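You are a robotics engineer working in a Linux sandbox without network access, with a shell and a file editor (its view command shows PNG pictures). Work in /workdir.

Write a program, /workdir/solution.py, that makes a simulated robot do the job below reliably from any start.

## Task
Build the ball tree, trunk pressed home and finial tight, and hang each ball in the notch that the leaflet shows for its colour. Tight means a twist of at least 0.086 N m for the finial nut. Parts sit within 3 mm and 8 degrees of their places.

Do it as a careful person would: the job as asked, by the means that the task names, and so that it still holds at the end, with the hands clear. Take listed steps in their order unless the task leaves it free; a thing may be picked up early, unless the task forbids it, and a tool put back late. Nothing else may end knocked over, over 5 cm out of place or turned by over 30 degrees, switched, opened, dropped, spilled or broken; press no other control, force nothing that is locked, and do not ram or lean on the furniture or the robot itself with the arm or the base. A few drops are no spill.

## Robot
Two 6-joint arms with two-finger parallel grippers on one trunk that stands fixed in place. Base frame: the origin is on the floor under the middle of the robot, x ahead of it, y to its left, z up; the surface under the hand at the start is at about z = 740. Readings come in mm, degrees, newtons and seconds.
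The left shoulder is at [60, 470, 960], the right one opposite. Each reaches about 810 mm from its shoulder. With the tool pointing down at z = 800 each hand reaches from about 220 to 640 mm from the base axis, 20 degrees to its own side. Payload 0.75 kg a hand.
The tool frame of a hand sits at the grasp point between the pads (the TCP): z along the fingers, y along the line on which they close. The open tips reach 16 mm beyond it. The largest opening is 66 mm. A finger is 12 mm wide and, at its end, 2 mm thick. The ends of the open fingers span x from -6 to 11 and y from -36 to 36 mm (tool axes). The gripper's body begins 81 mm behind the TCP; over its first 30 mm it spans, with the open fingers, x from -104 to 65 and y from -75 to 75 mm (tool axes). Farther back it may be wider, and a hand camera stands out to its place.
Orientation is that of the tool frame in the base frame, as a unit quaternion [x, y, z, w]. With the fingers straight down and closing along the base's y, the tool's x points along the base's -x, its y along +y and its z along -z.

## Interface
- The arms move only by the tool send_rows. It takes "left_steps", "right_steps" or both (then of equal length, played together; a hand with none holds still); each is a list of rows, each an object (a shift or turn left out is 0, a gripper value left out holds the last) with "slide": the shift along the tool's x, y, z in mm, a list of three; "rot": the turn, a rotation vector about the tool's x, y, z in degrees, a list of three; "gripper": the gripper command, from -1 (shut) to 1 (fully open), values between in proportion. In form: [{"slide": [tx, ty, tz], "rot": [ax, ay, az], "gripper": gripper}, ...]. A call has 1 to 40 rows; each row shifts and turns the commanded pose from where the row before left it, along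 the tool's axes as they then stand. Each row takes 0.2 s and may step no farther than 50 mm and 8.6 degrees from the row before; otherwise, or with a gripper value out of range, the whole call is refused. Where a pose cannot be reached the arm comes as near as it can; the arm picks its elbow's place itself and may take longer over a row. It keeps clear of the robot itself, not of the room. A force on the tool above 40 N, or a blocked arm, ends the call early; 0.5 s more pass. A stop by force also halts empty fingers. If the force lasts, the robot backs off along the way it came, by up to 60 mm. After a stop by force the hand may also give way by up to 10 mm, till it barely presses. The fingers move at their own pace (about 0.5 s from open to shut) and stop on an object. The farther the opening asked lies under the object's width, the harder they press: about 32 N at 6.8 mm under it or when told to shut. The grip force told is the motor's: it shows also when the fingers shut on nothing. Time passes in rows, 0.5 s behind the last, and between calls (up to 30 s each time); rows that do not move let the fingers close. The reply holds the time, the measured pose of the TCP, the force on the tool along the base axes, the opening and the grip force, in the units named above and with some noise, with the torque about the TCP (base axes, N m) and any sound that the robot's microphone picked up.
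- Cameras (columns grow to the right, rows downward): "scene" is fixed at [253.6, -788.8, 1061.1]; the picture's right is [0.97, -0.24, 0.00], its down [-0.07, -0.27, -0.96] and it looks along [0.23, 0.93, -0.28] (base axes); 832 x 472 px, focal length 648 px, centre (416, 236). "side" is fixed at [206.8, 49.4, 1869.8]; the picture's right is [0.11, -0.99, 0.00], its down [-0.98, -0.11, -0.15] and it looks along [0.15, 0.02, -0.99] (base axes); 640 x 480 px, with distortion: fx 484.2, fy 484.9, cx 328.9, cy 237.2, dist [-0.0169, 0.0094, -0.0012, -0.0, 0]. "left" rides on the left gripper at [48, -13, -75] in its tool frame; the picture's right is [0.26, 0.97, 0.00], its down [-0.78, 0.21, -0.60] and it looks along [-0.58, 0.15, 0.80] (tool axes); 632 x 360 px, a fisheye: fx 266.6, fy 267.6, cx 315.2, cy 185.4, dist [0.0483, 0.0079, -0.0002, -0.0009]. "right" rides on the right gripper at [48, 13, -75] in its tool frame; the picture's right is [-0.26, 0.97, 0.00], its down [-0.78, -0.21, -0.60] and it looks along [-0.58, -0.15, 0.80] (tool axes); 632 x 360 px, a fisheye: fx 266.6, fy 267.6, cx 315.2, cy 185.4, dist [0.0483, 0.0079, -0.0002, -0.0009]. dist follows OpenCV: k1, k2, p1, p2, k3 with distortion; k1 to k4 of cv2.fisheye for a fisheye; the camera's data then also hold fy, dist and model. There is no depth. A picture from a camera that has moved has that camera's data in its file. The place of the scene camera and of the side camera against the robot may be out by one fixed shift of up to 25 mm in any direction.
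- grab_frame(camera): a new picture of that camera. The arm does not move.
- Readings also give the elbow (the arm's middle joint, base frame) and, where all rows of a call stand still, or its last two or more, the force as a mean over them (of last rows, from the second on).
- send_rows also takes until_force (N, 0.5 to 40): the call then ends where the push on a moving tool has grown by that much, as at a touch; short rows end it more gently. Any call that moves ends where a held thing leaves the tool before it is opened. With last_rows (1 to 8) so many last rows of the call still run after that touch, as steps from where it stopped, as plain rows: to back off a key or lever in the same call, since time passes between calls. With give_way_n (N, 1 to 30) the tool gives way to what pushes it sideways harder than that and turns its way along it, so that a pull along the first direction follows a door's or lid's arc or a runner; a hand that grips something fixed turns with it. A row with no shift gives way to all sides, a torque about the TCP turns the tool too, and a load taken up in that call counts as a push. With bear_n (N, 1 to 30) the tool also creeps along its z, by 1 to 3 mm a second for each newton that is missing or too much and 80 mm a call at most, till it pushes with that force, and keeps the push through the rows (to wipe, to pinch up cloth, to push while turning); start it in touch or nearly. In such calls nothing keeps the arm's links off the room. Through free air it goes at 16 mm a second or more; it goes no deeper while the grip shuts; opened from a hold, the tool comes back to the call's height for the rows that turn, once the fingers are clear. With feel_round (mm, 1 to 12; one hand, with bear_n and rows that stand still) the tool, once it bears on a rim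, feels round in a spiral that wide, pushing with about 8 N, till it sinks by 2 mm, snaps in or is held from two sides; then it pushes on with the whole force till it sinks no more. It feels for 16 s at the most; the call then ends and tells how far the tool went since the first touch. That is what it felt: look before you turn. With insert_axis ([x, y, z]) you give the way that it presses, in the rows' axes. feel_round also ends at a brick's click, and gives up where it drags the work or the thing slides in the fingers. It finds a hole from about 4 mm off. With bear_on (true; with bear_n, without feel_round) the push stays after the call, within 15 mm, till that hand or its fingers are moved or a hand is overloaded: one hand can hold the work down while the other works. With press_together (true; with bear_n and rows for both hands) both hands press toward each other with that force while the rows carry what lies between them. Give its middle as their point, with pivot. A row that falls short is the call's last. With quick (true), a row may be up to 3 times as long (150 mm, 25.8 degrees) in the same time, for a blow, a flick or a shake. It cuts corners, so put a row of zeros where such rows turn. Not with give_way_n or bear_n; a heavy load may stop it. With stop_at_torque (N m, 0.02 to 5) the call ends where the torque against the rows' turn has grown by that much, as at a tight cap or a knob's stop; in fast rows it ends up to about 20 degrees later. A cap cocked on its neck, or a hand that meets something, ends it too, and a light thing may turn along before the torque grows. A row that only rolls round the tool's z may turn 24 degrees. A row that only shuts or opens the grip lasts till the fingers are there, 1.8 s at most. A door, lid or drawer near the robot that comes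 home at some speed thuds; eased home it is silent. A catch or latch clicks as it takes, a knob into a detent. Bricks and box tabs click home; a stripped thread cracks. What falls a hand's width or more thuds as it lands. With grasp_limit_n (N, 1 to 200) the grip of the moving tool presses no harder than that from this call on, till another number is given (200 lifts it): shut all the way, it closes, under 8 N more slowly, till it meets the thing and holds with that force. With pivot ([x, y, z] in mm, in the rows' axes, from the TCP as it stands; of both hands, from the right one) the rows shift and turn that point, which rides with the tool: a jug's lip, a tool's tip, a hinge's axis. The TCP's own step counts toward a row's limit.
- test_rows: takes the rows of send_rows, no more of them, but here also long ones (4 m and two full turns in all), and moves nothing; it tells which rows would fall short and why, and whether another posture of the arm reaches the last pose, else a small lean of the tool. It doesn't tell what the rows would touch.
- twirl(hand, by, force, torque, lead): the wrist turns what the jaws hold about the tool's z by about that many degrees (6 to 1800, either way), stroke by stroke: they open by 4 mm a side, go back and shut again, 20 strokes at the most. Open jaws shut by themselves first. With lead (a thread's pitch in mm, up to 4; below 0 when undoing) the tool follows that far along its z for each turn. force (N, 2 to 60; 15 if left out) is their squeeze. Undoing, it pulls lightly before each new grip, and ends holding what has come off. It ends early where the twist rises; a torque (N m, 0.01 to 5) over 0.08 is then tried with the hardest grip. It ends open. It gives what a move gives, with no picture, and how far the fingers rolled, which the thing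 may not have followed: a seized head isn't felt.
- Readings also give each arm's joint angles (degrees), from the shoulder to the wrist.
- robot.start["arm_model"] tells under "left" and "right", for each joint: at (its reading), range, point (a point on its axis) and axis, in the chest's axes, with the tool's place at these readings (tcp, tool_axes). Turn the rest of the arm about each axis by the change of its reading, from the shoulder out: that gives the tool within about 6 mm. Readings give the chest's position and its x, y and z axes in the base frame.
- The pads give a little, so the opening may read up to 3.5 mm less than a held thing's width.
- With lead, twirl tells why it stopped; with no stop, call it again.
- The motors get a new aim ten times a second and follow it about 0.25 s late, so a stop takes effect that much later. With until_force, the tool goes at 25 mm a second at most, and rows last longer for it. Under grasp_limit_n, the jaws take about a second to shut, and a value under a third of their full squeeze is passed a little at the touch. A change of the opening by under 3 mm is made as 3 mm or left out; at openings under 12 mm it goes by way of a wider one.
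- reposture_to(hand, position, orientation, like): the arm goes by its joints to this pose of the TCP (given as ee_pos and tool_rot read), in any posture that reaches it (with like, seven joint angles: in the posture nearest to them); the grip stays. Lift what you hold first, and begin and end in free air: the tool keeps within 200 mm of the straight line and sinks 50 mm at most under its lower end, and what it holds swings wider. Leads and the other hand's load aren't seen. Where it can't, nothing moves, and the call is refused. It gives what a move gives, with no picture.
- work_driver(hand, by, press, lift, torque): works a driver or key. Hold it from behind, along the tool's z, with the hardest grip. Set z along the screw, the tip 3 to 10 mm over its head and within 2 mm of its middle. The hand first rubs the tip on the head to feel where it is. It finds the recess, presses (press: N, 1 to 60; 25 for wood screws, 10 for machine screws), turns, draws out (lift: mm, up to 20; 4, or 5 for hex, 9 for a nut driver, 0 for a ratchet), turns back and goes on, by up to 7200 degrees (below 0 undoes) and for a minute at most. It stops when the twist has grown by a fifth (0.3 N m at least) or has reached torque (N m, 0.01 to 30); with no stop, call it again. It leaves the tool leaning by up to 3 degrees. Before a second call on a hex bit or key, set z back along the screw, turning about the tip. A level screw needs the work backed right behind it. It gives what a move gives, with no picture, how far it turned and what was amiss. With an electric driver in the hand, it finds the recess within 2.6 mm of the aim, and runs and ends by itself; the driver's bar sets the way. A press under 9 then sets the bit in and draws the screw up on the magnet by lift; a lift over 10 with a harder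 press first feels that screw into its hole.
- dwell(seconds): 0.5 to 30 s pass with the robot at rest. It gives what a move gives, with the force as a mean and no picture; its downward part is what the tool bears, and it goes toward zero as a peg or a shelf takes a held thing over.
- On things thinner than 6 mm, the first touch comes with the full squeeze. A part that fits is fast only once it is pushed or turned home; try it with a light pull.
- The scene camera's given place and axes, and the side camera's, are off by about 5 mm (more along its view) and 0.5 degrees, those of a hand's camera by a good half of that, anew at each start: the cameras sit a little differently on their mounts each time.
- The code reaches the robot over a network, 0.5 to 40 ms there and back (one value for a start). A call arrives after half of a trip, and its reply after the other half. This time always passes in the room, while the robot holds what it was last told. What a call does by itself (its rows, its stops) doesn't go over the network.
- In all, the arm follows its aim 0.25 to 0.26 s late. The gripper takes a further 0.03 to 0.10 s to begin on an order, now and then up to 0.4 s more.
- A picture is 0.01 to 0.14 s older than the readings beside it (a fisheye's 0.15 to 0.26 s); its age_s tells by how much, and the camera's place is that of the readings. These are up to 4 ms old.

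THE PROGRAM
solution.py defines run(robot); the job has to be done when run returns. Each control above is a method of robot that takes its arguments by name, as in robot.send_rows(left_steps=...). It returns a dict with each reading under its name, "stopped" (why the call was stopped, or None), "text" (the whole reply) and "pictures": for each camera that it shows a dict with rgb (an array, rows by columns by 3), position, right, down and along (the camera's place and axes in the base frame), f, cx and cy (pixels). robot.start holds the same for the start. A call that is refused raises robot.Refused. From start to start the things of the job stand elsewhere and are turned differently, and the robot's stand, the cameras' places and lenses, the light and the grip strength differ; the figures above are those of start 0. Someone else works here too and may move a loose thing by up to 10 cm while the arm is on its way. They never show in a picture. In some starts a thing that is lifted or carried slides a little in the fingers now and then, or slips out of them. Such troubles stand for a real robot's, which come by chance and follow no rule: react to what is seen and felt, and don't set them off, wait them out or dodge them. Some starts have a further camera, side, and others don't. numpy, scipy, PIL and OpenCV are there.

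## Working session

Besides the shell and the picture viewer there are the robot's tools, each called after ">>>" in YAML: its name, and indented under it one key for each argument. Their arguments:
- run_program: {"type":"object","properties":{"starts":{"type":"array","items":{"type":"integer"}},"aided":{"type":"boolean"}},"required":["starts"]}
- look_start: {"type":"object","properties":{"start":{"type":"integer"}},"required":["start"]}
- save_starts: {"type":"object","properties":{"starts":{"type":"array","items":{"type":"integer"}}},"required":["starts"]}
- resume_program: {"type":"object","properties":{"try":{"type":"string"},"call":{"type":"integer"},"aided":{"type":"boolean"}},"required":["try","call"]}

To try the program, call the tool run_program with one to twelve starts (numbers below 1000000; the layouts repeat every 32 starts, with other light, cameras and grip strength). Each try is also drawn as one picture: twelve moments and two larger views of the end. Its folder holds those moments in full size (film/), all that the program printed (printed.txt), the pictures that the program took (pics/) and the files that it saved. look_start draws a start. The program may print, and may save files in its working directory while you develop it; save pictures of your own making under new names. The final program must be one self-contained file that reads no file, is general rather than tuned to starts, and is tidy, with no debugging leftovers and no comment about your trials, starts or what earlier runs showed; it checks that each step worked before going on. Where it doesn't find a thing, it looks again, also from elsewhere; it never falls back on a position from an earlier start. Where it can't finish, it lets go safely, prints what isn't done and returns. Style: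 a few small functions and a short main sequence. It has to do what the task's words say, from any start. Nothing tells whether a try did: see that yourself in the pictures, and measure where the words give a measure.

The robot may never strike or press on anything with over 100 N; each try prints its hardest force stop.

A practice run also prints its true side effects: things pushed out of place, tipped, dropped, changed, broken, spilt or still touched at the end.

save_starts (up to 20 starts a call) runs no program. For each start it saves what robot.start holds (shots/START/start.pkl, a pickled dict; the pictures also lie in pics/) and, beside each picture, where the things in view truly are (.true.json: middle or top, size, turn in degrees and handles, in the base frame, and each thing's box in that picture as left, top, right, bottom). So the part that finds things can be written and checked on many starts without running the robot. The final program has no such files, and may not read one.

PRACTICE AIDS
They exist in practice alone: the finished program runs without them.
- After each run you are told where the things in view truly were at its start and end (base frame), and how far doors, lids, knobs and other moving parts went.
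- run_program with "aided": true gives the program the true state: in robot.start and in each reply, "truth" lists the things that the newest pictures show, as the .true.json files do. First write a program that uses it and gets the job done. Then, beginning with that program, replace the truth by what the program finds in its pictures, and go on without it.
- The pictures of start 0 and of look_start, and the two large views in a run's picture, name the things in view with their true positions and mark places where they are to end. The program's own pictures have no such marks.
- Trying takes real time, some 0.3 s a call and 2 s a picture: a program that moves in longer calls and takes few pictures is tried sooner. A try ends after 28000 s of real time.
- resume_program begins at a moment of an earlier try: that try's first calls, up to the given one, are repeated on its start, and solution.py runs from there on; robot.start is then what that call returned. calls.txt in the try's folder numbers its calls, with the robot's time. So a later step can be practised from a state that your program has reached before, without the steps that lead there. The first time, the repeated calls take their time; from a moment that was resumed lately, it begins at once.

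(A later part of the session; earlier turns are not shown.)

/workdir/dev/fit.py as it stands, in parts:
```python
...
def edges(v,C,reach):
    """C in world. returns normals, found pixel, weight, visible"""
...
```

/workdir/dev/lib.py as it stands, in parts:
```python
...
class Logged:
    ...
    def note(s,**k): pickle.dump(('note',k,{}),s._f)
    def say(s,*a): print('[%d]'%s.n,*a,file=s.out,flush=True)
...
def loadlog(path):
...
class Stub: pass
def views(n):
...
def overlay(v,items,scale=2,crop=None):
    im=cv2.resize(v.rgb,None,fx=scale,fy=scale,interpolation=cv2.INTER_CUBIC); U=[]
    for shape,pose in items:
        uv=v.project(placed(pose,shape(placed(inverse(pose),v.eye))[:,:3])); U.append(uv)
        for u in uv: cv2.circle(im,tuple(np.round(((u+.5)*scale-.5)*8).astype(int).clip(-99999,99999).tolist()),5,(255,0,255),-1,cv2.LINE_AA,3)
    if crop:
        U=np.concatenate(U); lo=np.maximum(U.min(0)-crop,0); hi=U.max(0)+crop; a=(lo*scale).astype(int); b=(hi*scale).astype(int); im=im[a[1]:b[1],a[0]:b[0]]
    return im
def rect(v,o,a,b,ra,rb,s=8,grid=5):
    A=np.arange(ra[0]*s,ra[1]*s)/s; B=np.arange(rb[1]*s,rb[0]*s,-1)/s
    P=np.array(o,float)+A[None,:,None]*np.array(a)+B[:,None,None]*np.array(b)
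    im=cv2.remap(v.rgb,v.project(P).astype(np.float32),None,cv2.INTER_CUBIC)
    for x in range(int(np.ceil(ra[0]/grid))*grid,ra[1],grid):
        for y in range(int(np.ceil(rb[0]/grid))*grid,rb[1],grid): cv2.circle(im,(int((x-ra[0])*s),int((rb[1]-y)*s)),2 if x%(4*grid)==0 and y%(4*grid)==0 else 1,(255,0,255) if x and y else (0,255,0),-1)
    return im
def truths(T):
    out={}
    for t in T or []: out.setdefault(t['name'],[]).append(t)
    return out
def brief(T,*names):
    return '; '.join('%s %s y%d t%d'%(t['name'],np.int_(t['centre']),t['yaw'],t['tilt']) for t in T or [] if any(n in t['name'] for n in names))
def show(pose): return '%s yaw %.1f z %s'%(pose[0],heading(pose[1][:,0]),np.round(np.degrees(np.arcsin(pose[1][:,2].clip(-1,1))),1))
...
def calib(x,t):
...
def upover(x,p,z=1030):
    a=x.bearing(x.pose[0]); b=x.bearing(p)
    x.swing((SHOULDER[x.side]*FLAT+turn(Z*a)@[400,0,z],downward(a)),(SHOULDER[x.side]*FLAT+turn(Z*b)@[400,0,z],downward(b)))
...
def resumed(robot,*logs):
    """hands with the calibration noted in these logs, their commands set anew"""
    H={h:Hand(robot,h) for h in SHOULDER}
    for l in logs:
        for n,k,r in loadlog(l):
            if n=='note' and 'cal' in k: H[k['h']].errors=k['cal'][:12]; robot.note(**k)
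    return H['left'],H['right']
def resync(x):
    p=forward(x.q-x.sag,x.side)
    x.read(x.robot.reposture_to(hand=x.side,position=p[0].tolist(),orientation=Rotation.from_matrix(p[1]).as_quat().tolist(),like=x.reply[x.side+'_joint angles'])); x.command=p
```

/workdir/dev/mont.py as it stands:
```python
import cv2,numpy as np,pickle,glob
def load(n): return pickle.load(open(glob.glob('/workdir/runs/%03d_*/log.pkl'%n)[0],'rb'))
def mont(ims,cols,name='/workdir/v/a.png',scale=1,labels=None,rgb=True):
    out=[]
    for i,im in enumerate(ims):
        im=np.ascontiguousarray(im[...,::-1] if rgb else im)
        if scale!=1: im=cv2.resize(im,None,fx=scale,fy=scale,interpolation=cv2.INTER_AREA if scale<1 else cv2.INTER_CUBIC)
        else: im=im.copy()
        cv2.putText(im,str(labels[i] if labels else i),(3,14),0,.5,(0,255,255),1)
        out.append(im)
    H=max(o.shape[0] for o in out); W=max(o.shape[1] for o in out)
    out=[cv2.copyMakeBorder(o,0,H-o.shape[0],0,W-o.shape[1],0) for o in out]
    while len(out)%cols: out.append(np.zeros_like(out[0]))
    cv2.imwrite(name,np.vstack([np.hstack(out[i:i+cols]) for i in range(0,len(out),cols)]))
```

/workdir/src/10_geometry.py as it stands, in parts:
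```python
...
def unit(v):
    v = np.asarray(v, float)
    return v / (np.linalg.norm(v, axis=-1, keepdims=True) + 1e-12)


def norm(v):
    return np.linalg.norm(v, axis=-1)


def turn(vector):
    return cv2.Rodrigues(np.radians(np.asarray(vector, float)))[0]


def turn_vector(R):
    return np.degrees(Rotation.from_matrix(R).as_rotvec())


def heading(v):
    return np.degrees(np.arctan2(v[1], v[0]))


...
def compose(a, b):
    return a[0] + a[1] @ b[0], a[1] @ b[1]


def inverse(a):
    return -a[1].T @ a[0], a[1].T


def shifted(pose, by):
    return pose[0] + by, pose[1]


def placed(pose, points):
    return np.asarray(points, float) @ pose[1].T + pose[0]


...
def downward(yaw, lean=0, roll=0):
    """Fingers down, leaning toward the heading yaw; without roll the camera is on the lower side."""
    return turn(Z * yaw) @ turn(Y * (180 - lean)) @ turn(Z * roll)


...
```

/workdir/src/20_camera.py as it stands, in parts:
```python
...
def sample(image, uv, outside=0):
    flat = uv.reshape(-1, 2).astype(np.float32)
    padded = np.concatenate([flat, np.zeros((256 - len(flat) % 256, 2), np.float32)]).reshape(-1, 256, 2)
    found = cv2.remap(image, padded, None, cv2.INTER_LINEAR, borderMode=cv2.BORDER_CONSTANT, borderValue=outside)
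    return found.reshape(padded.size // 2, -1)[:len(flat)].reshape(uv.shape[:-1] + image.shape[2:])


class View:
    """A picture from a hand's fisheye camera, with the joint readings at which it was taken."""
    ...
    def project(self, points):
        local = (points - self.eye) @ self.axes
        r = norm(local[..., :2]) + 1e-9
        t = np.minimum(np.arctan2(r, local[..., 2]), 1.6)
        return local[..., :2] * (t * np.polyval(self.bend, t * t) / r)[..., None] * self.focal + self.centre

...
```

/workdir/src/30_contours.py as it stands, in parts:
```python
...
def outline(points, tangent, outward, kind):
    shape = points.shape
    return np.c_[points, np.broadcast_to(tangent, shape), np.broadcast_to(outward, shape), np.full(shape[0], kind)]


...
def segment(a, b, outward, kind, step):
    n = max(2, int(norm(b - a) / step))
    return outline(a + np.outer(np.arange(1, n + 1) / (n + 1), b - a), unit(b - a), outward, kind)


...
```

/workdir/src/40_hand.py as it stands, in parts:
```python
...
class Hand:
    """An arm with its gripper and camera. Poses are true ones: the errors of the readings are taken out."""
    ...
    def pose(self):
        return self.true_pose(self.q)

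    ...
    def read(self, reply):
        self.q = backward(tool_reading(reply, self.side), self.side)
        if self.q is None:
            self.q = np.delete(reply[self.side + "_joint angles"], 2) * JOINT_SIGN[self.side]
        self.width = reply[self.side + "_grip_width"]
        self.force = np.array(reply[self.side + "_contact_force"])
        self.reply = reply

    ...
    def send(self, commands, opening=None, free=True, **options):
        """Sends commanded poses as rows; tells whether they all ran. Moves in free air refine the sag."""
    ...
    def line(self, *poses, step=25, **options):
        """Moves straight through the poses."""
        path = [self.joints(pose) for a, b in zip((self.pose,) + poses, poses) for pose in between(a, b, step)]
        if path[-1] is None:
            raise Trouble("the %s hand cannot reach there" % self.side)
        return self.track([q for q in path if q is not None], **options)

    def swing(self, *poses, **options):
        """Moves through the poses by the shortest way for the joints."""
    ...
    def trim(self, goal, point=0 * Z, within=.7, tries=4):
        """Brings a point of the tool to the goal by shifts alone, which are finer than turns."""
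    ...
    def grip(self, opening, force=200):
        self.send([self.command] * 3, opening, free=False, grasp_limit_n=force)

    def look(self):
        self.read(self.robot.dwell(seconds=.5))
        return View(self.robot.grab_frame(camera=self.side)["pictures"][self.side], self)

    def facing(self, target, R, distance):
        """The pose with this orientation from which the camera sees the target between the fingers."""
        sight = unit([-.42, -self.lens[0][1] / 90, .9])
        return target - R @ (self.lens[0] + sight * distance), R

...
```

```bash
cd /workdir; cat > solution.py <<'E'
import sys; sys.path.insert(0,'/workdir/dev')
from lib import *
def run(robot):
    robot=Logged(robot); say=robot.say
    x,r=resumed(robot,14)
    def tell(*a): say(*a,x.pose[0],x.force,'w',x.width,'g',x.reply['left_grasp_force'],brief([t for t in robot.truth if norm(np.array(t['centre'])-x.pose[0])<70],'ball'))
    x.grip(50); x.line(shifted(x.pose,Z*70)); resync(x); sh=np.array([17,11,0.])
    p=(np.array([405,101,809.])+sh,turn(Z*-169)); upover(x,p[0]); R=downward(11)
    x.swing((p[0]+Z*90,R),opening=46); robot.note(tag='ball'); v=x.look()
    f=Fit([v],ball_outline,p,[8,8,.5,.5,.5,8],(24,14,8,4,2,2)); say('ball',show(f.pose),f.score); p=f.pose
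    R=downward(heading(p[1][:,0])+180); x.line((p[0]+Z*40,R)); v=x.look()
    f=Fit([v],ball_outline,p,[3,3,1,1,1,4]); say('ball',show(f.pose),f.score); p=f.pose
    R=downward(heading(p[1][:,0])+180); g=(p[0]+Z*5,R); x.line(g,step=10); x.trim(g[0]); x.look(); tell('at'); x.grip(0,12); x.look(); tell('gripped')
    held=compose(inverse(x.pose),p); x.line(shifted(x.pose,Z*70)); v=x.look(); tell('up')
    f=Fit([v],ball_outline,compose(x.pose,held),[2,2,2,4,4,4]); say('held',show(held),show(compose(inverse(x.pose),f.pose)),f.score)
    x.swing((x.pose[0],downward(11,50))); x.look(); tell('leant')
    for force in (5,3,2,1):
        x.grip(0,force); x.read(robot.dwell(seconds=1.5)); x.look(); tell(force)
    for i in range(2):
        c=x.command; x.send([shifted(c,Z*25),c,shifted(c,Z*25),c],free=False); x.look(); tell('shaken')
E
```

```text
(no output)
```

>>> resume_program:
  try: "020_start4"
  call: 392
  aided: true

```text
start 4: the program ran to its end; ended at 744 s after 48 calls; force stops 0; side effects: bt red0 is still touched; picture: runs/021_start4/film.png
truly, at the start (base frame, mm): tree base middle [509.0, 309.0, 754.0], turned -49.0 degrees; notched arm middle [487.0, 457.0, 747.0], turned -2.0 degrees; green bead middle [293.0, 377.0, 756.0], turned 79.0 degrees; red ball middle [405.0, 101.0, 782.0], turned -171.0 degrees; red ball middle [481.0, 123.0, 782.0], turned -135.0 degrees; cream ball middle [625.0, -36.0, 759.0], turned 89.0 degrees; cream ball middle [360.0, -141.0, 782.0], turned -32.0 degrees; notched arm middle [516.0, 507.0, 747.0], turned 2.0 degrees; green bead middle [374.0, 739.0, 756.0], turned -16.0 degrees; blue ball middle [538.0, -118.0, 782.0], turned -157.0 degrees; blue ball middle [564.0, 158.0, 782.0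], turned 103.0 degrees; yellow ball middle [464.0, -114.0, 782.0], turned -57.0 degrees; yellow ball middle [386.0, -46.0, 791.0], turned 0.0 degrees; tree trunk middle [453.0, 606.0, 856.0], turned -116.0 degrees; finial nut middle [319.0, 586.0, 753.0], turned 2.0 degrees; ball board middle [420.0, -10.0, 750.0], turned -90.0 degrees
truly, at the end (base frame, mm): tree base middle [471.0, 295.0, 754.0], turned -52.0 degrees; notched arm middle [471.0, 295.0, 871.0], turned -53.0 degrees; green bead middle [471.0, 295.0, 894.0], turned 38.0 degrees; red ball middle [427.0, 102.0, 873.0], turned -169.0 degrees; red ball middle [481.0, 123.0, 782.0], turned -135.0 degrees; cream ball middle [625.0, -36.0, 759.0], turned 89.0 degrees; cream ball middle [360.0, -141.0, 782.0], turned -32.0 degrees; notched arm middle [471.0, 295.0, 917.0], turned 37.0 degrees; green bead middle [471.0, 294.0, 940.0], turned -143.0 degrees; blue ball middle [538.0, -118.0, 782.0], turned -157.0 degrees; blue ball middle [564.0, 158.0, 782.0], turned 103.0 degrees; yellow ball middle [464.0, -114.0, 782.0], turned -57.0 degrees; yellow ball middle [386.0, -46.0, 791.0], turned 0.0 degrees; tree trunk middle [471.0, 295.0, 858.0], turned 127.0 degrees; finial nut middle [471.0, 295.0, 973.0], turned 43.0 degrees; ball board middle [420.0, -10.0, 750.0], turned -90.0 degrees
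```

```bash
cd /workdir; cat runs/021_start4/out.txt | cut -c1-250
```

```text
[7] ball [419.8 112.3 808.5] yaw -171.0 z [ 0.6  0.2 89.4] 0.7226408416149663
[10] ball [419.5 112.6 808.7] yaw -168.9 z [ 0.   0.1 89.9] 0.6675555659275428
[17] at [418.4 112.7 813.1] [ 4.2 -4.4 -1. ] w 45.5 g 0.1 red ball [405 101 782] y-171 t0
[20] gripped [418.5 113.1 813.1] [ 3.7 -2.8  0.1] w 29.0 g 9.9 red ball [405 101 782] y-171 t1
[23] up [418.7 113.4 880.5] [-0.4  0.  -2.4] w 29.0 g 9.7 red ball [404 101 850] y-171 t1
[23] held [-0.9 -0.8  4.5] yaw -0.2 z [  0.6   0.9 -88.9] [-0.3  0.2  3.9] yaw -0.1 z [  0.5   2.8 -87.1] 0.6369136544161065
[26] leant [418.  112.5 880.4] [ 2. -5. -3.] w 29.0 g 9.4 red ball [426 104 860] y-171 t50
[30] 5 [417.9 112.4 881.4] [ 2.1 -4.9 -2.2] w 29.4 g 7.4 red ball [426 104 861] y-171 t50
[34] 3 [417.3 112.8 881.9] [ 1.8 -1.8 -2.7] w 29.4 g 3.9 red ball [426 104 862] y-171 t50
[38] 2 [417.  112.6 882.4] [ 0.9 -3.4 -2. ] w 29.4 g 4.4 red ball [426 104 862] y-171 t50
[42] 1 [417.5 112.  882.6] [ 2.6 -4.4 -0.8] w 29.7 g 3.5 red ball [426 103 863] y-171 t51
[45] shaken [417.1 112.3 891.7] [-0.7  1.5  1.5] w 29.7 g 3.2 red ball [426 103 871] y-170 t51
[48] shaken [417.8 111.  892.9] [-0.5  0.2  1.7] w 29.7 g 3.5 red ball [427 102 873] y-169 t51
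```

```bash
cd /workdir/dev; cat > c3.py <<'E'
from lib import *
import json
T=json.load(open('../truth0.json')); n=0; far=[]; S=SHOULDER
for s in map(str,range(32)):
    t=truths(T[s]); b=t['ball board'][0]; bp=(np.array(b['centre']),turn(Z*(b['yaw']+90))); H=placed(bp,BOARD_HOLES)
    rl=norm((H-S['left'])[:,:2]); out=[]
    balls=[e for e in T[s] if e['name'].endswith(' ball')]; R=0
    for e in balls:
        c=np.array(e['centre']); l,r=norm((c-S['left'])[:2]),norm((c-S['right'])[:2]); R+=l>600
        if e['tilt']>30: out.append('L%d(%d,%d)'%(e['tilt'],l,r))
        elif min(l,r)>600: out.append('far(%d,%d)'%(l,r))
    P=np.array([e['centre'] for e in balls]); D=norm(P[:,None,:2]-P[None,:,:2])+np.eye(len(P))*999
    bs=t['tree base'][0]['centre']
    print(s,len(balls),'hole %d'%rl.min(),'base',np.int_(bs[:2]),'%d'%norm((bs-S['left'])[:2]),'right',R,'gap %d'%D.min(),' '.join(out))
E
python c3.py
```

```text
0 8 hole 621 base [445 133] 511 right 8 gap 80 L98(837,325) L101(643,686) L109(749,349) far(717,723) far(749,886) far(829,679)
1 8 hole 545 base [543 203] 551 right 6 gap 90 far(829,642) far(645,739) far(725,707) L110(816,355) L84(712,403)
2 8 hole 494 base [431 263] 424 right 5 gap 72 L110(566,739) far(600,805) far(664,712)
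3 8 hole 724 base [479  58] 587 right 5 gap 82 far(757,600)
4 8 hole 513 base [509 309] 476 right 5 gap 74 L98(758,712)
5 8 hole 500 base [452 287] 432 right 4 gap 76 L110(778,700) L98(654,420)
6 8 hole 557 base [535 219] 537 right 4 gap 85 far(814,659) far(680,779)
7 8 hole 629 base [401  39] 549 right 4 gap 71 far(764,628) far(652,701)
8 8 hole 536 base [330 265] 339 right 4 gap 75 far(606,690) far(723,660) far(615,790)
9 8 hole 629 base [488 136] 542 right 7 gap 33 L92(773,374) far(745,641) far(633,621)
10 8 hole 471 base [548 292] 519 right 2 gap 79 L110(458,673) far(641,657)
11 8 hole 445 base [316 349] 283 right 4 gap 77 far(632,751) far(725,642)
12 8 hole 549 base [529 180] 551 right 5 gap 69 L110(760,734)
13 8 hole 557 base [409 213] 433 right 6 gap 83 L110(775,697) L110(712,361) far(827,628) far(631,687)
14 8 hole 530 base [452 200] 475 right 6 gap 87 far(625,821) far(605,691) L110(782,474) far(728,669) L110(697,329)
15 8 hole 525 base [323 207] 371 right 3 gap 69 L107(493,639) far(665,831)
16 8 hole 536 base [556 222] 554 right 4 gap 114 far(751,615) L98(649,717)
17 8 hole 566 base [367 217] 397 right 4 gap 44 L103(719,309)
18 8 hole 513 base [537 295] 508 right 5 gap 67 far(833,663) far(683,837)
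19 8 hole 602 base [612 205] 612 right 5 gap 74 far(805,631) far(673,750)
20 8 hole 540 base [420 293] 401 right 4 gap 68 far(618,797)
21 8 hole 724 base [494  63] 594 right 6 gap 73 
22 8 hole 490 base [404 278] 393 right 4 gap 73 far(625,735)
23 8 hole 605 base [472 110] 547 right 6 gap 80 L110(795,308) far(649,607) L98(847,414) L98(759,255) far(732,622)
24 8 hole 719 base [374 138] 456 right 5 gap 73 far(756,737) L110(907,379)
25 8 hole 629 base [405 110] 498 right 5 gap 76 far(685,666) L109(622,585)
26 8 hole 536 base [402 259] 401 right 4 gap 58 far(655,707) L98(768,479)
27 8 hole 536 base [532 188] 549 right 5 gap 91 far(660,684) L110(780,640)
28 8 hole 582 base [346 209] 387 right 5 gap 77 far(602,600) far(797,600) far(633,868) far(608,722)
29 8 hole 557 base [477 232] 480 right 6 gap 83 far(618,715) far(824,661) far(689,781)
30 8 hole 557 base [498 283] 476 right 5 gap 100 far(787,688) far(638,747)
31 8 hole 602 base [351 200] 396 right 4 gap 100 far(857,614) far(636,634) far(782,683)
```

```bash
cd /workdir; cat > solution.py <<'E'
import sys; sys.path.insert(0,'/workdir/dev')
from lib import *
def run(robot):
    robot=Logged(robot); say=robot.say; T=truths(robot.start['truth'])
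    x,r=Hand(robot,'left'),Hand(robot,'right')
    calib(r,T['ball board'][0]); upover(r,np.array([400,-400,0]))
    calib(x,T['tree base'][0]); upover(x,np.array([400,400,0]),1050)
    c=np.array([350,60,1050.]); R=downward(-40); x.swing((c,R))
    r.swing(r.facing(c+Z*90,downward(50,65),420)); robot.note(tag='grip')
    for roll in (0,45,90,135,-45,-90,-135,165):
        x.swing((c,downward(-55,0,roll))); x.read(robot.dwell(seconds=.5)); r.look(); robot.note(other=x.pose,w=x.width)
    x.grip(29)
    for lean,roll in ((0,0),(0,90),(50,0),(50,90),(65,45)):
        x.swing((c+Z*lean,downward(-110,lean,roll))); x.read(robot.dwell(seconds=.5)); r.look(); robot.note(other=x.pose,w=x.width)
    for p in ([150,470,900],[200,470,850],[230,470,800],[260,470,780],[200,300,850],[230,300,800],[260,300,780],[300,300,760]):
        x.command=x.command; a=x.command; b=(np.array(p,float),downward(0))
        say(p,robot.test_rows(left_steps=[{'slide':(a[1].T@(b[0]-a[0])).tolist(),'rot':turn_vector(a[1].T@b[1]).tolist()}])['text'][:300])
E
```

```text
(no output)
```

>>> run_program:
  starts: [4]
  aided: true

```text
start 4: the program crashed; ended at 163 s after 101 calls; force stops 0; side effects: none; picture: runs/022_start4/film.png
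truly, at the start (base frame, mm): tree base middle [509.0, 309.0, 754.0], turned -49.0 degrees; notched arm middle [487.0, 457.0, 747.0], turned -2.0 degrees; green bead middle [293.0, 377.0, 756.0], turned 79.0 degrees; red ball middle [405.0, 101.0, 782.0], turned -171.0 degrees; red ball middle [481.0, 123.0, 782.0], turned -135.0 degrees; cream ball middle [625.0, -36.0, 759.0], turned 89.0 degrees; cream ball middle [360.0, -141.0, 782.0], turned -32.0 degrees; notched arm middle [516.0, 507.0, 747.0], turned 2.0 degrees; green bead middle [374.0, 739.0, 756.0], turned -16.0 degrees; blue ball middle [538.0, -118.0, 782.0], turned -157.0 degrees; blue ball middle [564.0, 158.0, 782.0], turned 103.0 degrees; yellow ball middle [464.0, -114.0, 782.0], turned -57.0 degrees; yellow ball middle [386.0, -46.0, 791.0], turned 0.0 degrees; tree trunk middle [453.0, 606.0, 856.0], turned -116.0 degrees; finial nut middle [319.0, 586.0, 753.0], turned 2.0 degrees; ball board middle [420.0, -10.0, 750.0], turned -90.0 degrees
truly, at the end (base frame, mm): tree base middle [509.0, 309.0, 754.0], turned -49.0 degrees; notched arm middle [487.0, 457.0, 747.0], turned -2.0 degrees; green bead middle [293.0, 377.0, 756.0], turned 79.0 degrees; red ball middle [405.0, 101.0, 782.0], turned -171.0 degrees; red ball middle [481.0, 123.0, 782.0], turned -135.0 degrees; cream ball middle [625.0, -36.0, 759.0], turned 89.0 degrees; cream ball middle [360.0, -141.0, 782.0], turned -32.0 degrees; notched arm middle [516.0, 507.0, 747.0], turned 2.0 degrees; green bead middle [374.0, 739.0, 756.0], turned -16.0 degrees; blue ball middle [538.0, -118.0, 782.0], turned -157.0 degrees; blue ball middle [564.0, 158.0, 782.0], turned 103.0 degrees; yellow ball middle [464.0, -114.0, 782.0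], turned -57.0 degrees; yellow ball middle [386.0, -46.0, 791.0], turned 0.0 degrees; tree trunk middle [453.0, 606.0, 856.0], turned -116.0 degrees; finial nut middle [319.0, 586.0, 753.0], turned 2.0 degrees; ball board middle [420.0, -10.0, 750.0], turned -90.0 degrees
Traceback (most recent call last):
  File "solution.py", line 14, in run
    x.swing((c+Z*lean,downward(-110,lean,roll))); x.read(robot.dwell(seconds=.5)); r.look(); robot.note(other=x.pose,w=x.width)
    ~~~~~~~^^^^^^^^^^^^^^^^^^^^^^^^^^^^^^^^^^^^^
  File "/workdir/src/40_hand.py", line 96, in swing
    raise Trouble("the %s hand cannot reach there" % self.side)
lib.Trouble: the left hand cannot reach there
```

```bash
cd /workdir/dev; cat > c4.py <<'E'
from lib import *
L=loadlog(22); V=[v for v in views(22) if v.tag=='grip']; P=[k['other'] for n,k,r in L if n=='note' and 'other' in k]
print(len(V),len(P)); out=[]
for v,p in zip(V,P):
    e=placed(inverse(p),v.eye); print(e,end=' ')
    u=v.project(placed(p,-Z*90)).astype(int); im=cv2.copyMakeBorder(v.rgb,200,200,200,200,0)[u[1]+80:u[1]+320,u[0]+80:u[0]+320]; out.append(im)
mont(out,5,scale=1.2)
E
python c4.py
```

```text
11 11
[ -47.3 -427.3  -89.9] [-338.5 -265.1  -85.8] [-427.3   48.8  -92.4] [-267.1  337.3  -86.1] [ 264.3 -338.8  -91.6] [426.7 -52.9 -90.1] [338.  265.2 -89.5] [-63.7 424.8 -96.1] [-380.9 -199.7  -87.7] [-203.7  378.1  -86.5] [-272.4 -196.7  269.8] 
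```

View /workdir/v/a.png

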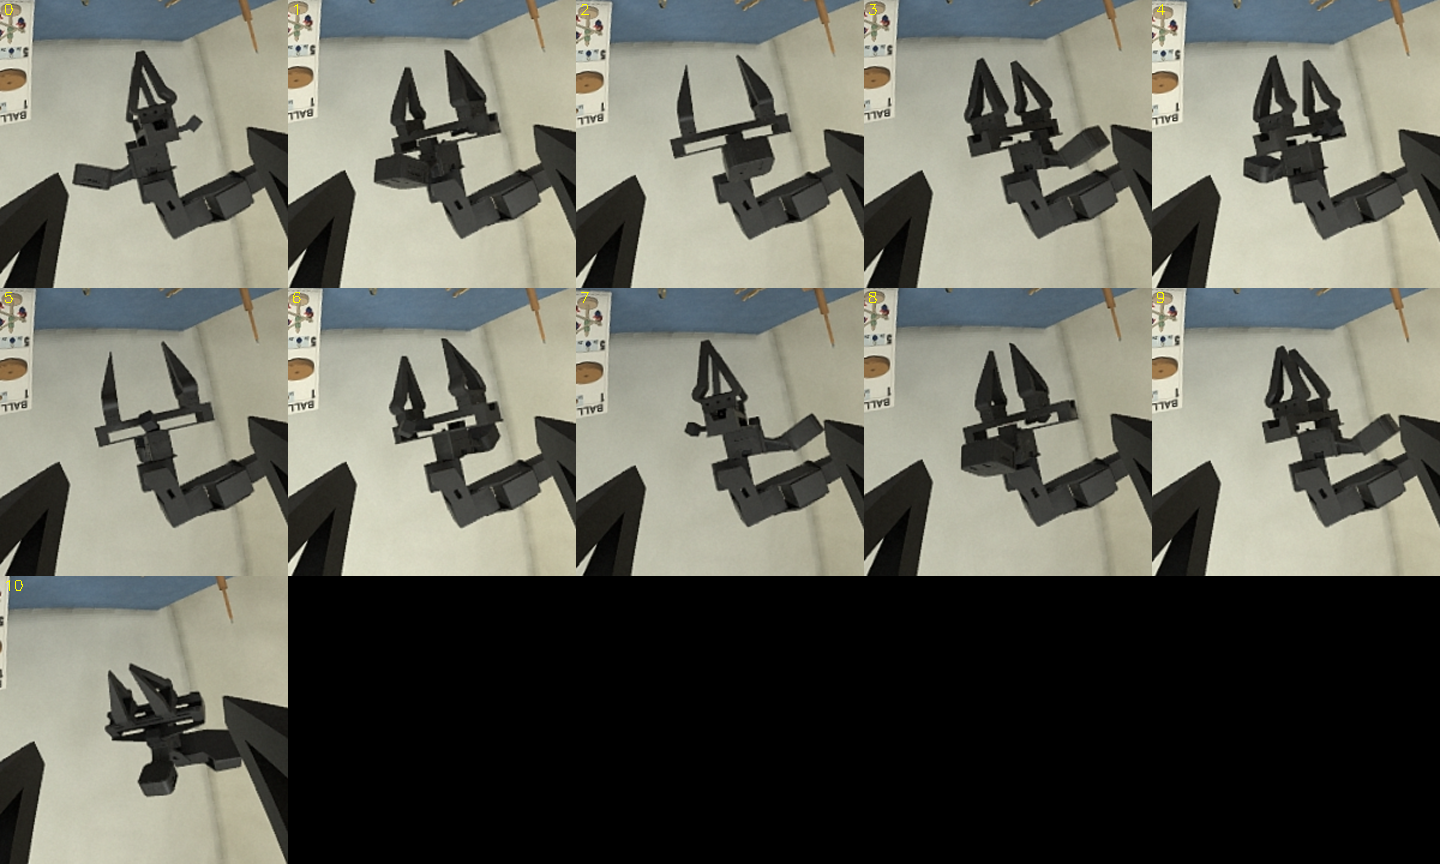

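```bash
cd /workdir/dev; cat > c5.py <<'E'
from lib import *
from scipy.optimize import minimize
L=loadlog(22); V=[v for v in views(22) if v.tag=='grip'][:8]; P=[k['other'] for n,k,r in L if n=='note' and 'other' in k][:8]
D=[cv2.GaussianBlur(np.clip((125-v.rgb.mean(2))/40,0,1).astype(np.float32),(0,0),.7) for v in V]
g=np.stack(np.meshgrid(np.arange(-140,80,3),np.arange(-90,90,3),np.arange(-170,30,3),indexing='ij'),-1).reshape(-1,3).astype(float)
def vol(d,g): return np.prod([sample(D[i],V[i].project(placed(shifted(P[i],d),g))) for i in range(8)],0)
c=g[::7]; r=minimize(lambda d:-vol(np.r_[d,0],c).sum(),[0,0],method='Nelder-Mead',options=dict(initial_simplex=[[0,0],[10,0],[0,10]],xatol=.3,fatol=1)); d=np.r_[r.x,0]; print(d)
out=[]
for i,a in ((0,X),(7,X),(2,Y),(5,Y)):
    p=shifted(P[i],d); out.append(rect(V[i],p[0],p[1]@a,p[1]@Z,(-140,100) if a is X else (-120,120),(-240,30),s=2.5,grid=10))
mont(out,2)
E
python c5.py
```

```text
[1613.4 1569.5    0. ]
```

```bash
cd /workdir/dev; python - <<'E'
s=open('c5.py').read()
a=s.index("c=g[::7]"); b=s.index("out=[]")
s=s[:a]+"""c=g[g[:,2]>-75][::5]; d=np.zeros(3)
for st in (8,3,1):
    C=[d+np.array([i,j,0])*st for i in range(-3,4) for j in range(-3,4)]; d=max(C,key=lambda d:vol(d,c).sum()); print(d,vol(d,c).sum())
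"""+s[b:]
open('c5.py','w').write(s)
E
python c5.py
```

```text
[ 0. 24.  0.] 1321.9785
[ 9. 30.  0.] 1536.2675
[12. 33.  0.] 1563.9065
```

View /workdir/v/a.png

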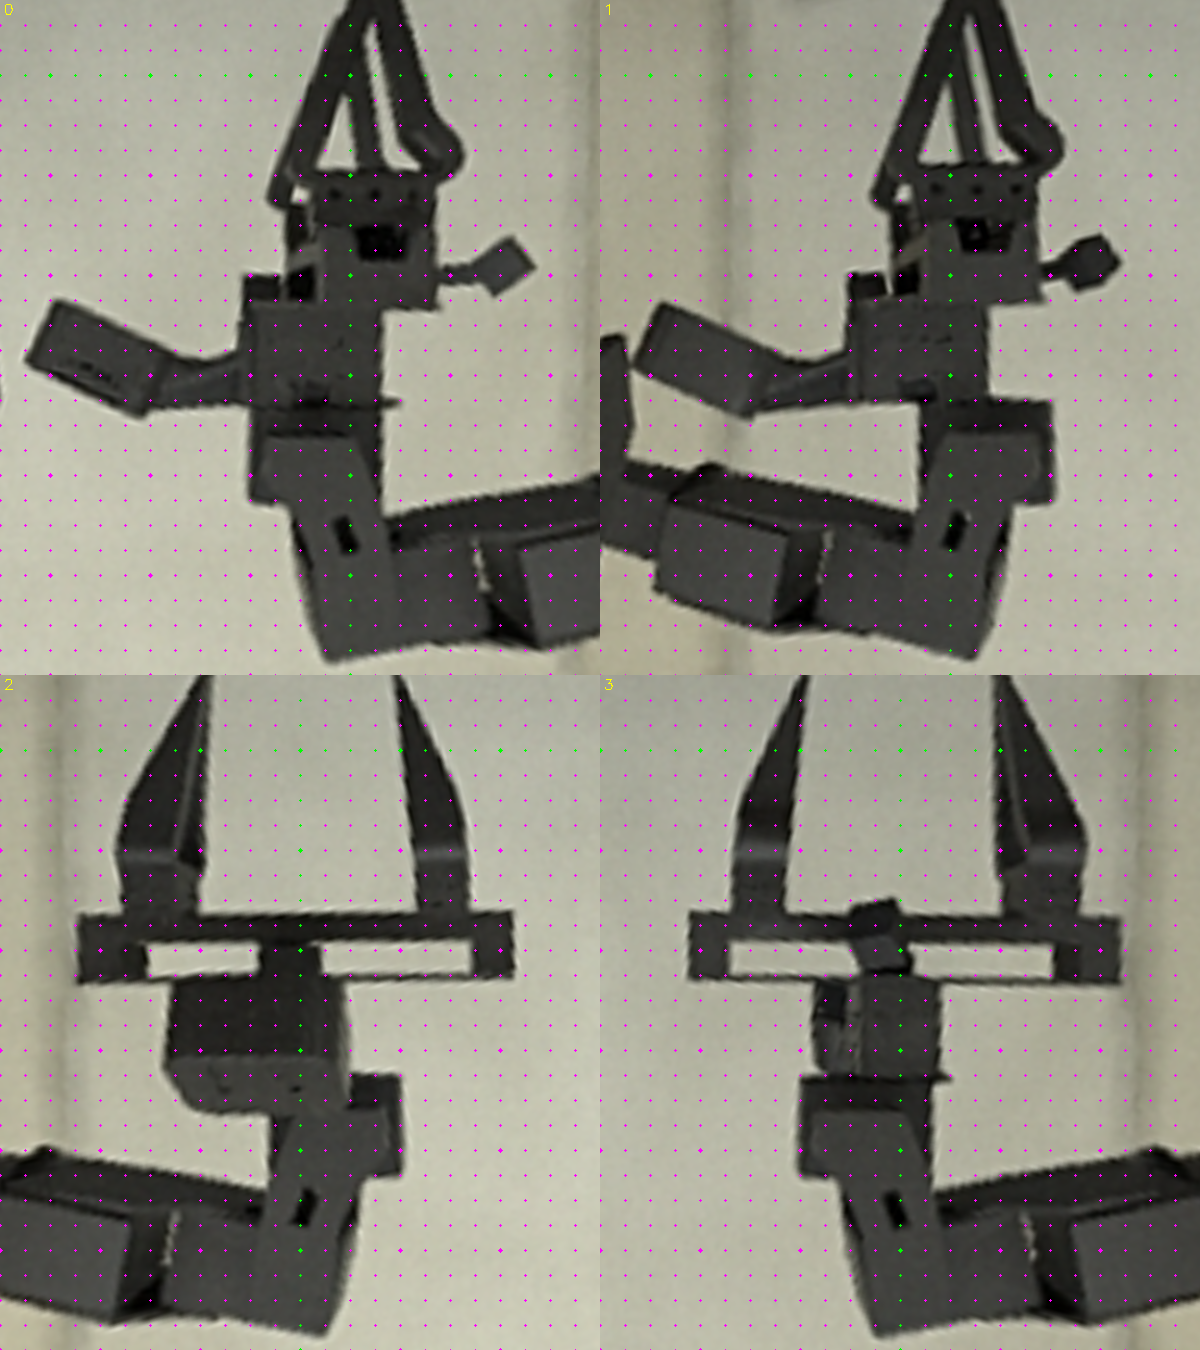

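```bash
cd /workdir/dev; head -3 ../runs/022_start4/out.txt | cut -c1-200; cat > c5.py <<'E'
from lib import *
L=loadlog(22); V=[v for v in views(22) if v.tag=='grip'][:8]; P=[k['other'] for n,k,r in L if n=='note' and 'other' in k][:8]
D=[np.clip((135-v.rgb.mean(2))/50,0,1).astype(np.float32) for v in V]
g=np.stack(np.meshgrid(np.arange(-140,80,2),np.arange(-90,90,2),np.arange(-170,30,2),indexing='ij'),-1).reshape(-1,3).astype(float)
def vol(d,g): return np.min([sample(D[i],V[i].project(placed(shifted(P[i],d),g))) for i in range(8)],0)>.45
los=unit((P[0][0]-V[0].eye)*FLAT); side=np.cross(Z,los); c=g[g[:,2]>-120][::5]
for a in (-10,-25):
    d=max([los*a+side*s for s in np.arange(-20,21,2)],key=lambda d:vol(d,c).sum()); H=g[vol(d,g)]; print(d,H.min(0),H.max(0))
for z in range(16,-170,-8):
    h=H[(H[:,2]==z)]
    if not len(h): continue
    def ext(h): return '%4d %4d y %4d %4d'%(h[:,0].min(),h[:,0].max(),h[:,1].min(),h[:,1].max()) if len(h) else '-'
    print(z,'| out',ext(h[h[:,1]>30]),'| mid',ext(h[(abs(h[:,1])<28)&(abs(h[:,0])<38)]),'| cam',ext(h[h[:,0]>38]),'| blk',ext(h[h[:,0]<-45]))
E
python c5.py
```

```text
[24] cal [-0.0, -0.28, -0.02, 4.5, -1.86, 0.64, 4.7, 2.13, -3.89, -0.01, -0.08, -0.01] [-5.1 13.2 -0.9] [0.17, 0.26, 0.25, 0.22, 0.28, 0.15, 0.34, 0.29]
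[52] cal [-0.0, -0.23, 0.42, 4.32, -1.99, -0.07, -0.45, 1.32, -0.48, -0.25, -0.11, -0.02] [ 8.9 14.4  0.1] [0.37, 0.31, 0.32, 0.25, 0.29, 0.27, 0.32, 0.38, 0.26]
[-16.8   3.8   0. ] [-130.  -76. -170.] [64. 76. 20.]
[-28.   -6.1   0. ] [-126.  -74. -170.] [62. 74. 18.]
16 | out    0    8 y   32   34 | mid - | cam - | blk -
8 | out   -4   10 y   34   38 | mid - | cam - | blk -
0 | out   -6   12 y   34   42 | mid - | cam - | blk -
-8 | out  -10   14 y   34   46 | mid - | cam - | blk -
-16 | out  -12   16 y   36   50 | mid - | cam - | blk -
-24 | out  -16   18 y   36   54 | mid - | cam - | blk -
-32 | out  -20   20 y   38   56 | mid - | cam - | blk -
-40 | out  -22   30 y   38   58 | mid - | cam - | blk -
-48 | out  -24   28 y   40   58 | mid - | cam - | blk -
-56 | out  -18   22 y   40   58 | mid - | cam - | blk -
-64 | out  -18   22 y   40   58 | mid - | cam - | blk -
-72 | out  -18   36 y   32   74 | mid  -20   30 y  -26   26 | cam   46   58 y  -40    4 | blk -
-80 | out  -24   20 y   60   74 | mid   14   36 y  -22    2 | cam   40   60 y  -26    2 | blk -
-88 | out  -20   18 y   60   74 | mid  -36    0 y  -12   10 | cam - | blk -
-96 | out - | mid  -36   12 y  -26   16 | cam - | blk -106  -88 y  -22   24
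-104 | out - | mid  -36   12 y  -26   18 | cam - | blk -112  -72 y  -24   26
-112 | out - | mid  -36   12 y  -26   18 | cam - | blk -124  -46 y  -26   26
-120 | out - | mid  -36   12 y  -26   18 | cam - | blk  -98  -46 y  -26   30
-128 | out - | mid  -34   12 y  -26   12 | cam - | blk  -80  -54 y  -18   22
-136 | out - | mid  -10   12 y  -16   12 | cam - | blk -
-144 | out - | mid  -10   12 y  -12   12 | cam - | blk -
-152 | out - | mid  -12   10 y  -12   12 | cam - | blk -
-160 | out - | mid  -12   10 y  -10   12 | cam - | blk -
-168 | out - | mid  -20   22 y  -20   20 | cam - | blk -
```

```bash
cd /workdir/dev; cat > c6.py <<'E'
from lib import *
out=[]
for h in ('left','right'):
    v=[v for v in views(22) if v.cam==h][0]; print(v.hand.errors)
    for s in (-1,1):
        out.append(rect(v,placed(v.tool,Y*33*s),v.tool[1]@X,v.tool[1]@Z,(-25,25),(-30,30),s=7,grid=5))
mont(out,4)
E
python c6.py
```

```text
[-0.  -0.2  0.4  4.3 -2.  -0.1 -0.5  1.3 -0.5 -0.2 -0.1 -0. ]
[-0.  -0.3 -0.   4.5 -1.9  0.6  4.7  2.1 -3.9 -0.  -0.1 -0. ]
```

View /workdir/v/a.png

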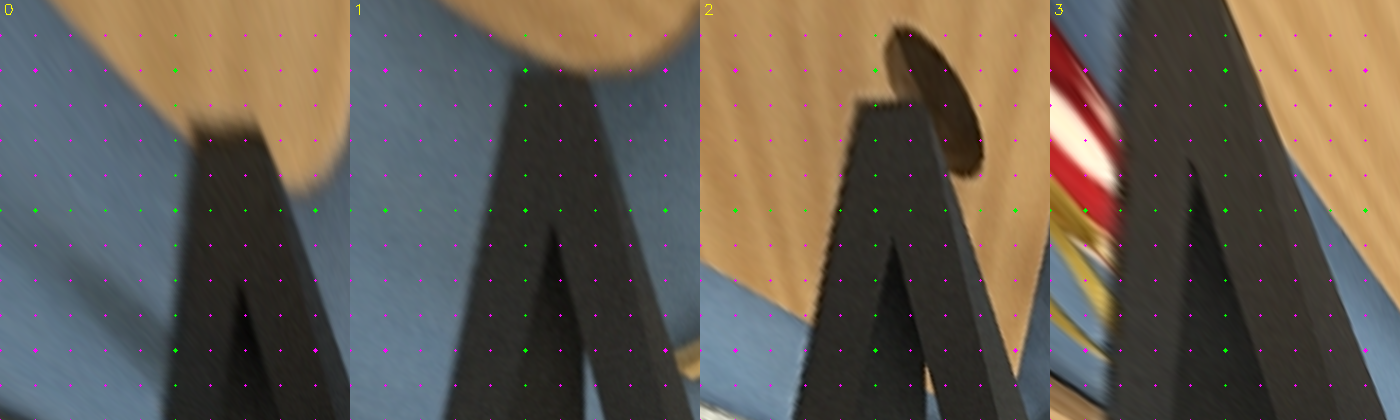

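```bash
cd /workdir/dev; cat > c7.py <<'E'
from lib import *
V=[]
for s in range(32):
    rb=Stub(); rb.start=pickle.load(open('../shots/%d/start.pkl'%s,'rb'))
    for h in SHOULDER:
        x=Hand(rb,h); v=View(rb.start['pictures'][h],x); v.hidden*=0; v.w=x.width; v.s=s; V.append(v)
def model(g):
    rows=[]
    for s in (-1,1):
        m=np.array([1,s,1]); a,b,c,d=[np.array(p)*m for p in ([g[0],33+g[7],16],[g[1],35+g[8],16],[g[2],g[3],-16],[g[4],g[5],-16])]; e=np.array([g[0],35+g[6],16])*m
        rows+=[segment(a,c,Y*s+X*.3,HOLE,2.1),segment(b,d,-Y*s-X,HOLE,2.35),segment(e,b,-Z,HOLE,1.0)]
    return np.concatenate(rows)
g=np.array([-2,8,-12,35,16,50,0,0,0.]); g0=g.copy(); M=model(g); print(len(M))
def segs(g):
    out=[]
    for s in (-1,1):
        m=np.array([1,s,1]); a,b,c,d=[np.array(p)*m for p in ([g[0],33+g[7],16],[g[1],35+g[8],16],[g[2],g[3],-16],[g[4],g[5],-16])]; e=np.array([g[0],35+g[6],16])*m
        for p,q,n in ((a,c,14),(b,d,14),(e,b,8)): out.append(outline(p+np.outer(np.arange(1,n+1)/(n+1),q-p),unit(q-p),Y*s+X*.3 if q is c else -Y*s-X if q is d else -Z,HOLE))
    return np.concatenate(out)
for it in range(3):
    F=[Fit([v],lambda e:segs(g),v.tool,[3,3,3,.3,.3,.3],(16,12,8,5,3,2,2)) for v in V]
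    ok=[i for i,f in enumerate(F) if f.score>.5]; print(len(ok),np.mean([f.score for f in F]))
    def res(p):
        P=segs(p[:9])[:,:3]; out=[(p[:9]-g0)/3]
        for j,i in enumerate(ok):
            v,f=V[i],F[i]; d=p[9+6*j:15+6*j]; pose=compose(v.tool,(d[:3],turn(d[3:])))
            out+=[((v.project(placed(pose,P))-f.edges[2])*f.edges[1]).sum(1)*(f.good>.3)/1.,d/[2.5,2.5,2.5,.3,.3,.3]]
        return np.concatenate(out)
    from scipy.sparse import lil_matrix
    n=72+6; S=lil_matrix((9+n*len(ok),9+6*len(ok))); S[:,:9]=1
    for j in range(len(ok)): S[9+n*j:9+n*j+n,9+6*j:15+6*j]=1
    r=least_squares(res,np.r_[g,np.zeros(6*len(ok))],jac_sparsity=S); g=r.x[:9]; D=r.x[9:].reshape(-1,6); print(np.round(g,2).tolist(),r.fun.std())
for h in SHOULDER:
    d=D[[V[i].hand.side==h for i in ok]]; print(h,d.mean(0),d.std(0))
for j,i in enumerate(ok):
    if V[i].s==4: print(V[i].hand.side,D[j])
mont([overlay(V[i],[(lambda e:segs(g),F[i].pose)],3,15) for i in (0,1,8,9)],2)
E
python c7.py
```

```text
80
47 0.5164605863392353
[-0.53, 8.42, -11.68, 35.03, 15.15, 49.09, 0.35, -0.95, 0.07] 0.19696182303452378
64 0.7398091471857495
[-0.25, 8.68, -11.57, 35.08, 15.21, 48.61, -0.04, -1.02, 0.1] 0.2197185841663087
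64 0.7387565929028723
[0.17, 8.73, -11.19, 34.89, 15.24, 48.45, -0.28, -1.23, -0.09] 0.22284140605052016
left [ 0.4 -0.6 -0.2  0.   0.  -0. ] [1.9 1.5 2.1 0.1 0.1 0.2]
right [-0.3  0.2  0.2  0.  -0.  -0.1] [2.2 1.9 2.4 0.1 0.1 0.2]
left [ 1.5 -1.6 -0.8  0.   0.   0. ]
right [-3.8 -2.3  2.7 -0.1 -0.   0.2]
```

View /workdir/v/a.png

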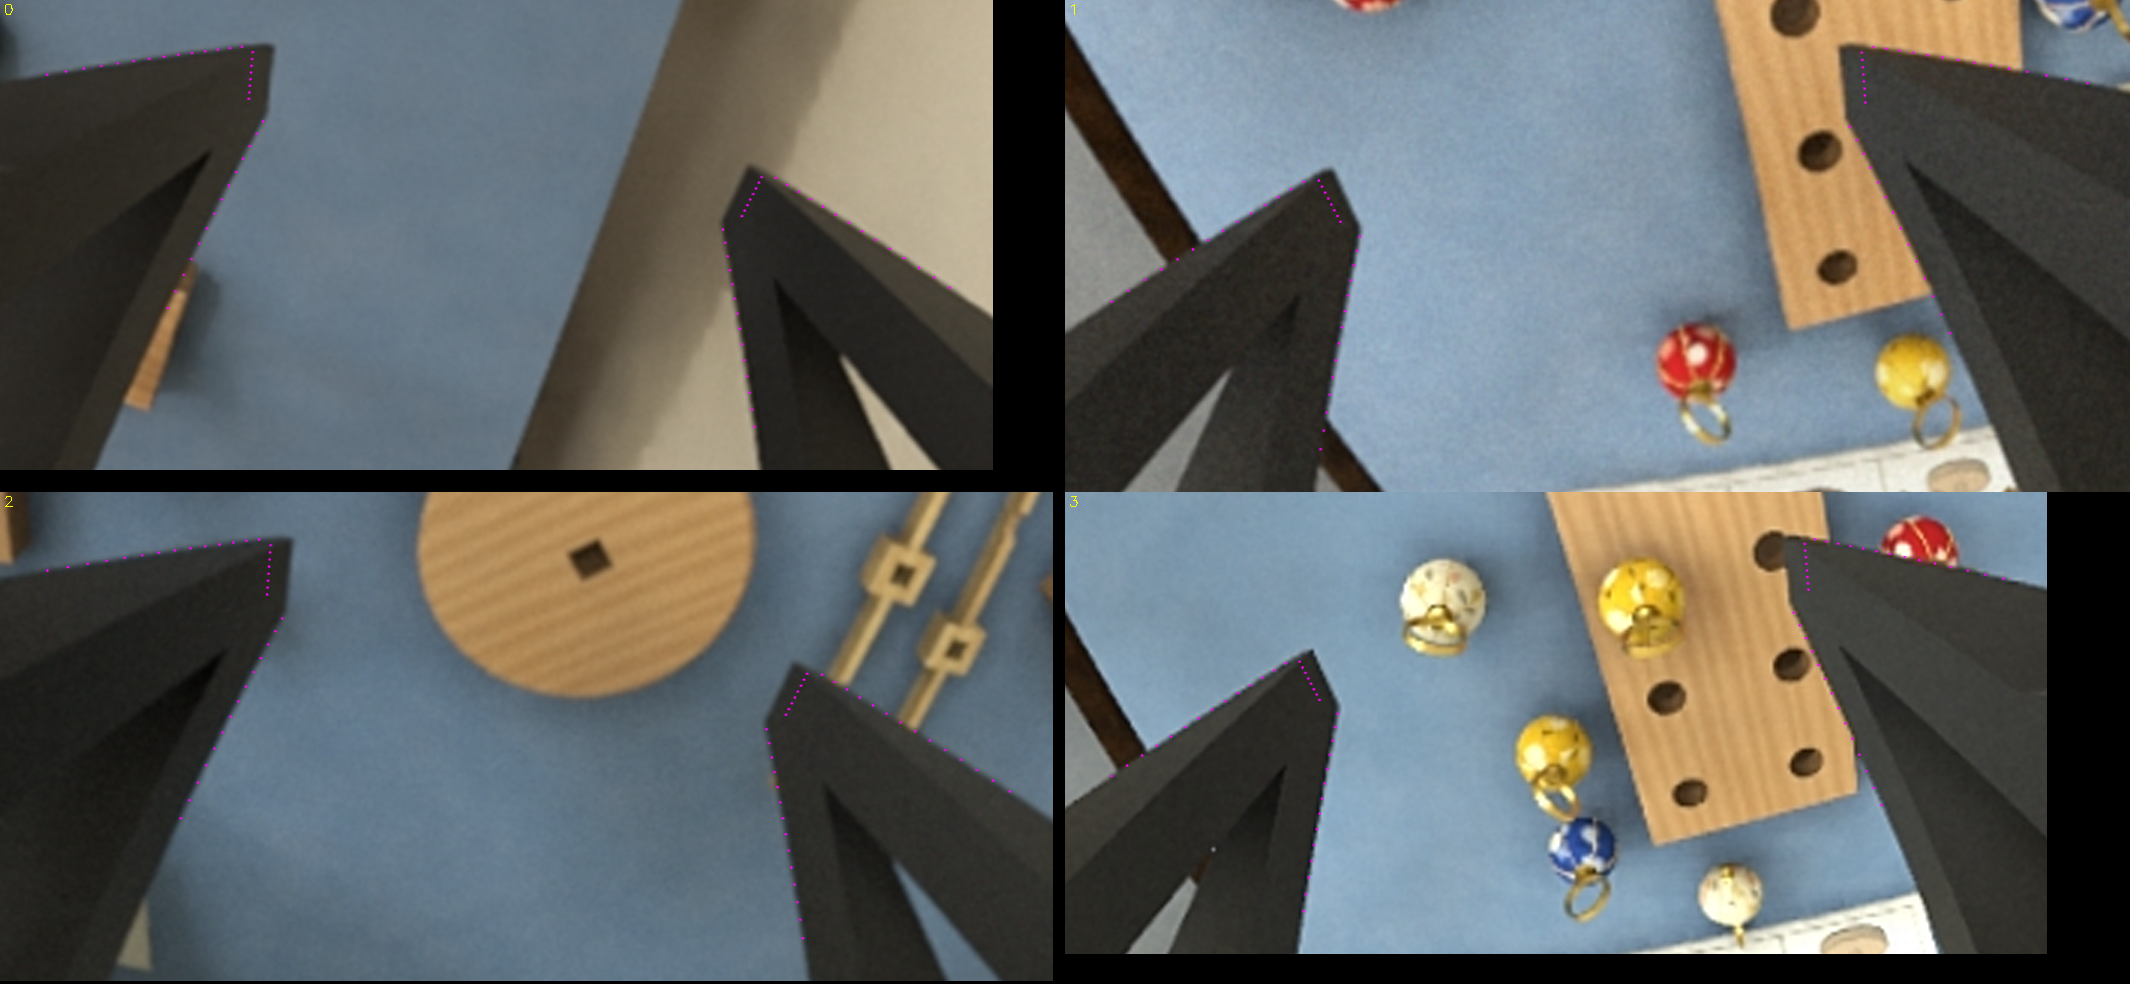

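```bash
cd /workdir/dev; python - <<'E'
s=open('c7.py').read()
s=s.replace("""; e=np.array([g[0],35+g[6],16])*m
        for p,q,n in ((a,c,14),(b,d,14),(e,b,8))""","""; e=np.array([g[6],33,16])*m
        for p,q,n in ((a,c,14),(e,d,14),(a,e,8))""").replace("g=np.array([-2,8,-12,35,16,50,0,0,0.])","g=np.array([-1,8,-12,35,16,50,8,0,0.])").replace("([g[0],33+g[7],16],[g[1],35+g[8],16],[g[2],g[3],-16],[g[4],g[5],-16])]; e=np.array([g[6]","([g[0],33,16],[g[1],35+g[8],16],[g[2],g[3],-16],[g[4],g[5],-16])]; e=np.array([g[6]").replace("out=[(p[:9]-g0)/3]","out=[(p[:9]-g0)/1]")
s=s[:s.index('mont(')]+"mont([overlay(V[i],[(lambda e:segs(g),F[i].pose)],3,15) for i in (0,9)],2,scale=.6)"
open('c7.py','w').write(s)
E
python c7.py
```

```text
86
63 0.6626526589194934
[-1.53, 8.0, -12.14, 35.63, 15.22, 50.99, 8.53, 0.0, 0.0] 0.2804750970085719
64 0.7780343029234145
[-1.52, 8.0, -12.12, 35.72, 14.57, 50.51, 8.85, 0.0, 0.0] 0.27055755314159374
64 0.9600903855429755
[-1.55, 8.0, -12.08, 35.68, 14.96, 48.12, 8.91, 0.0, 0.0] 0.27851377368192987
left [ 0.2 -0.3  1.4 -0.  -0.   0.1] [2.1 1.6 3.  0.1 0.1 0.2]
right [-0.4  0.   1.5  0.1  0.  -0.1] [2.2 2.1 3.1 0.1 0.1 0.1]
left [ 1.2 -1.2  1.3 -0.  -0.   0.1]
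right [-4.2 -2.8  5.1 -0.  -0.  -0. ]
```

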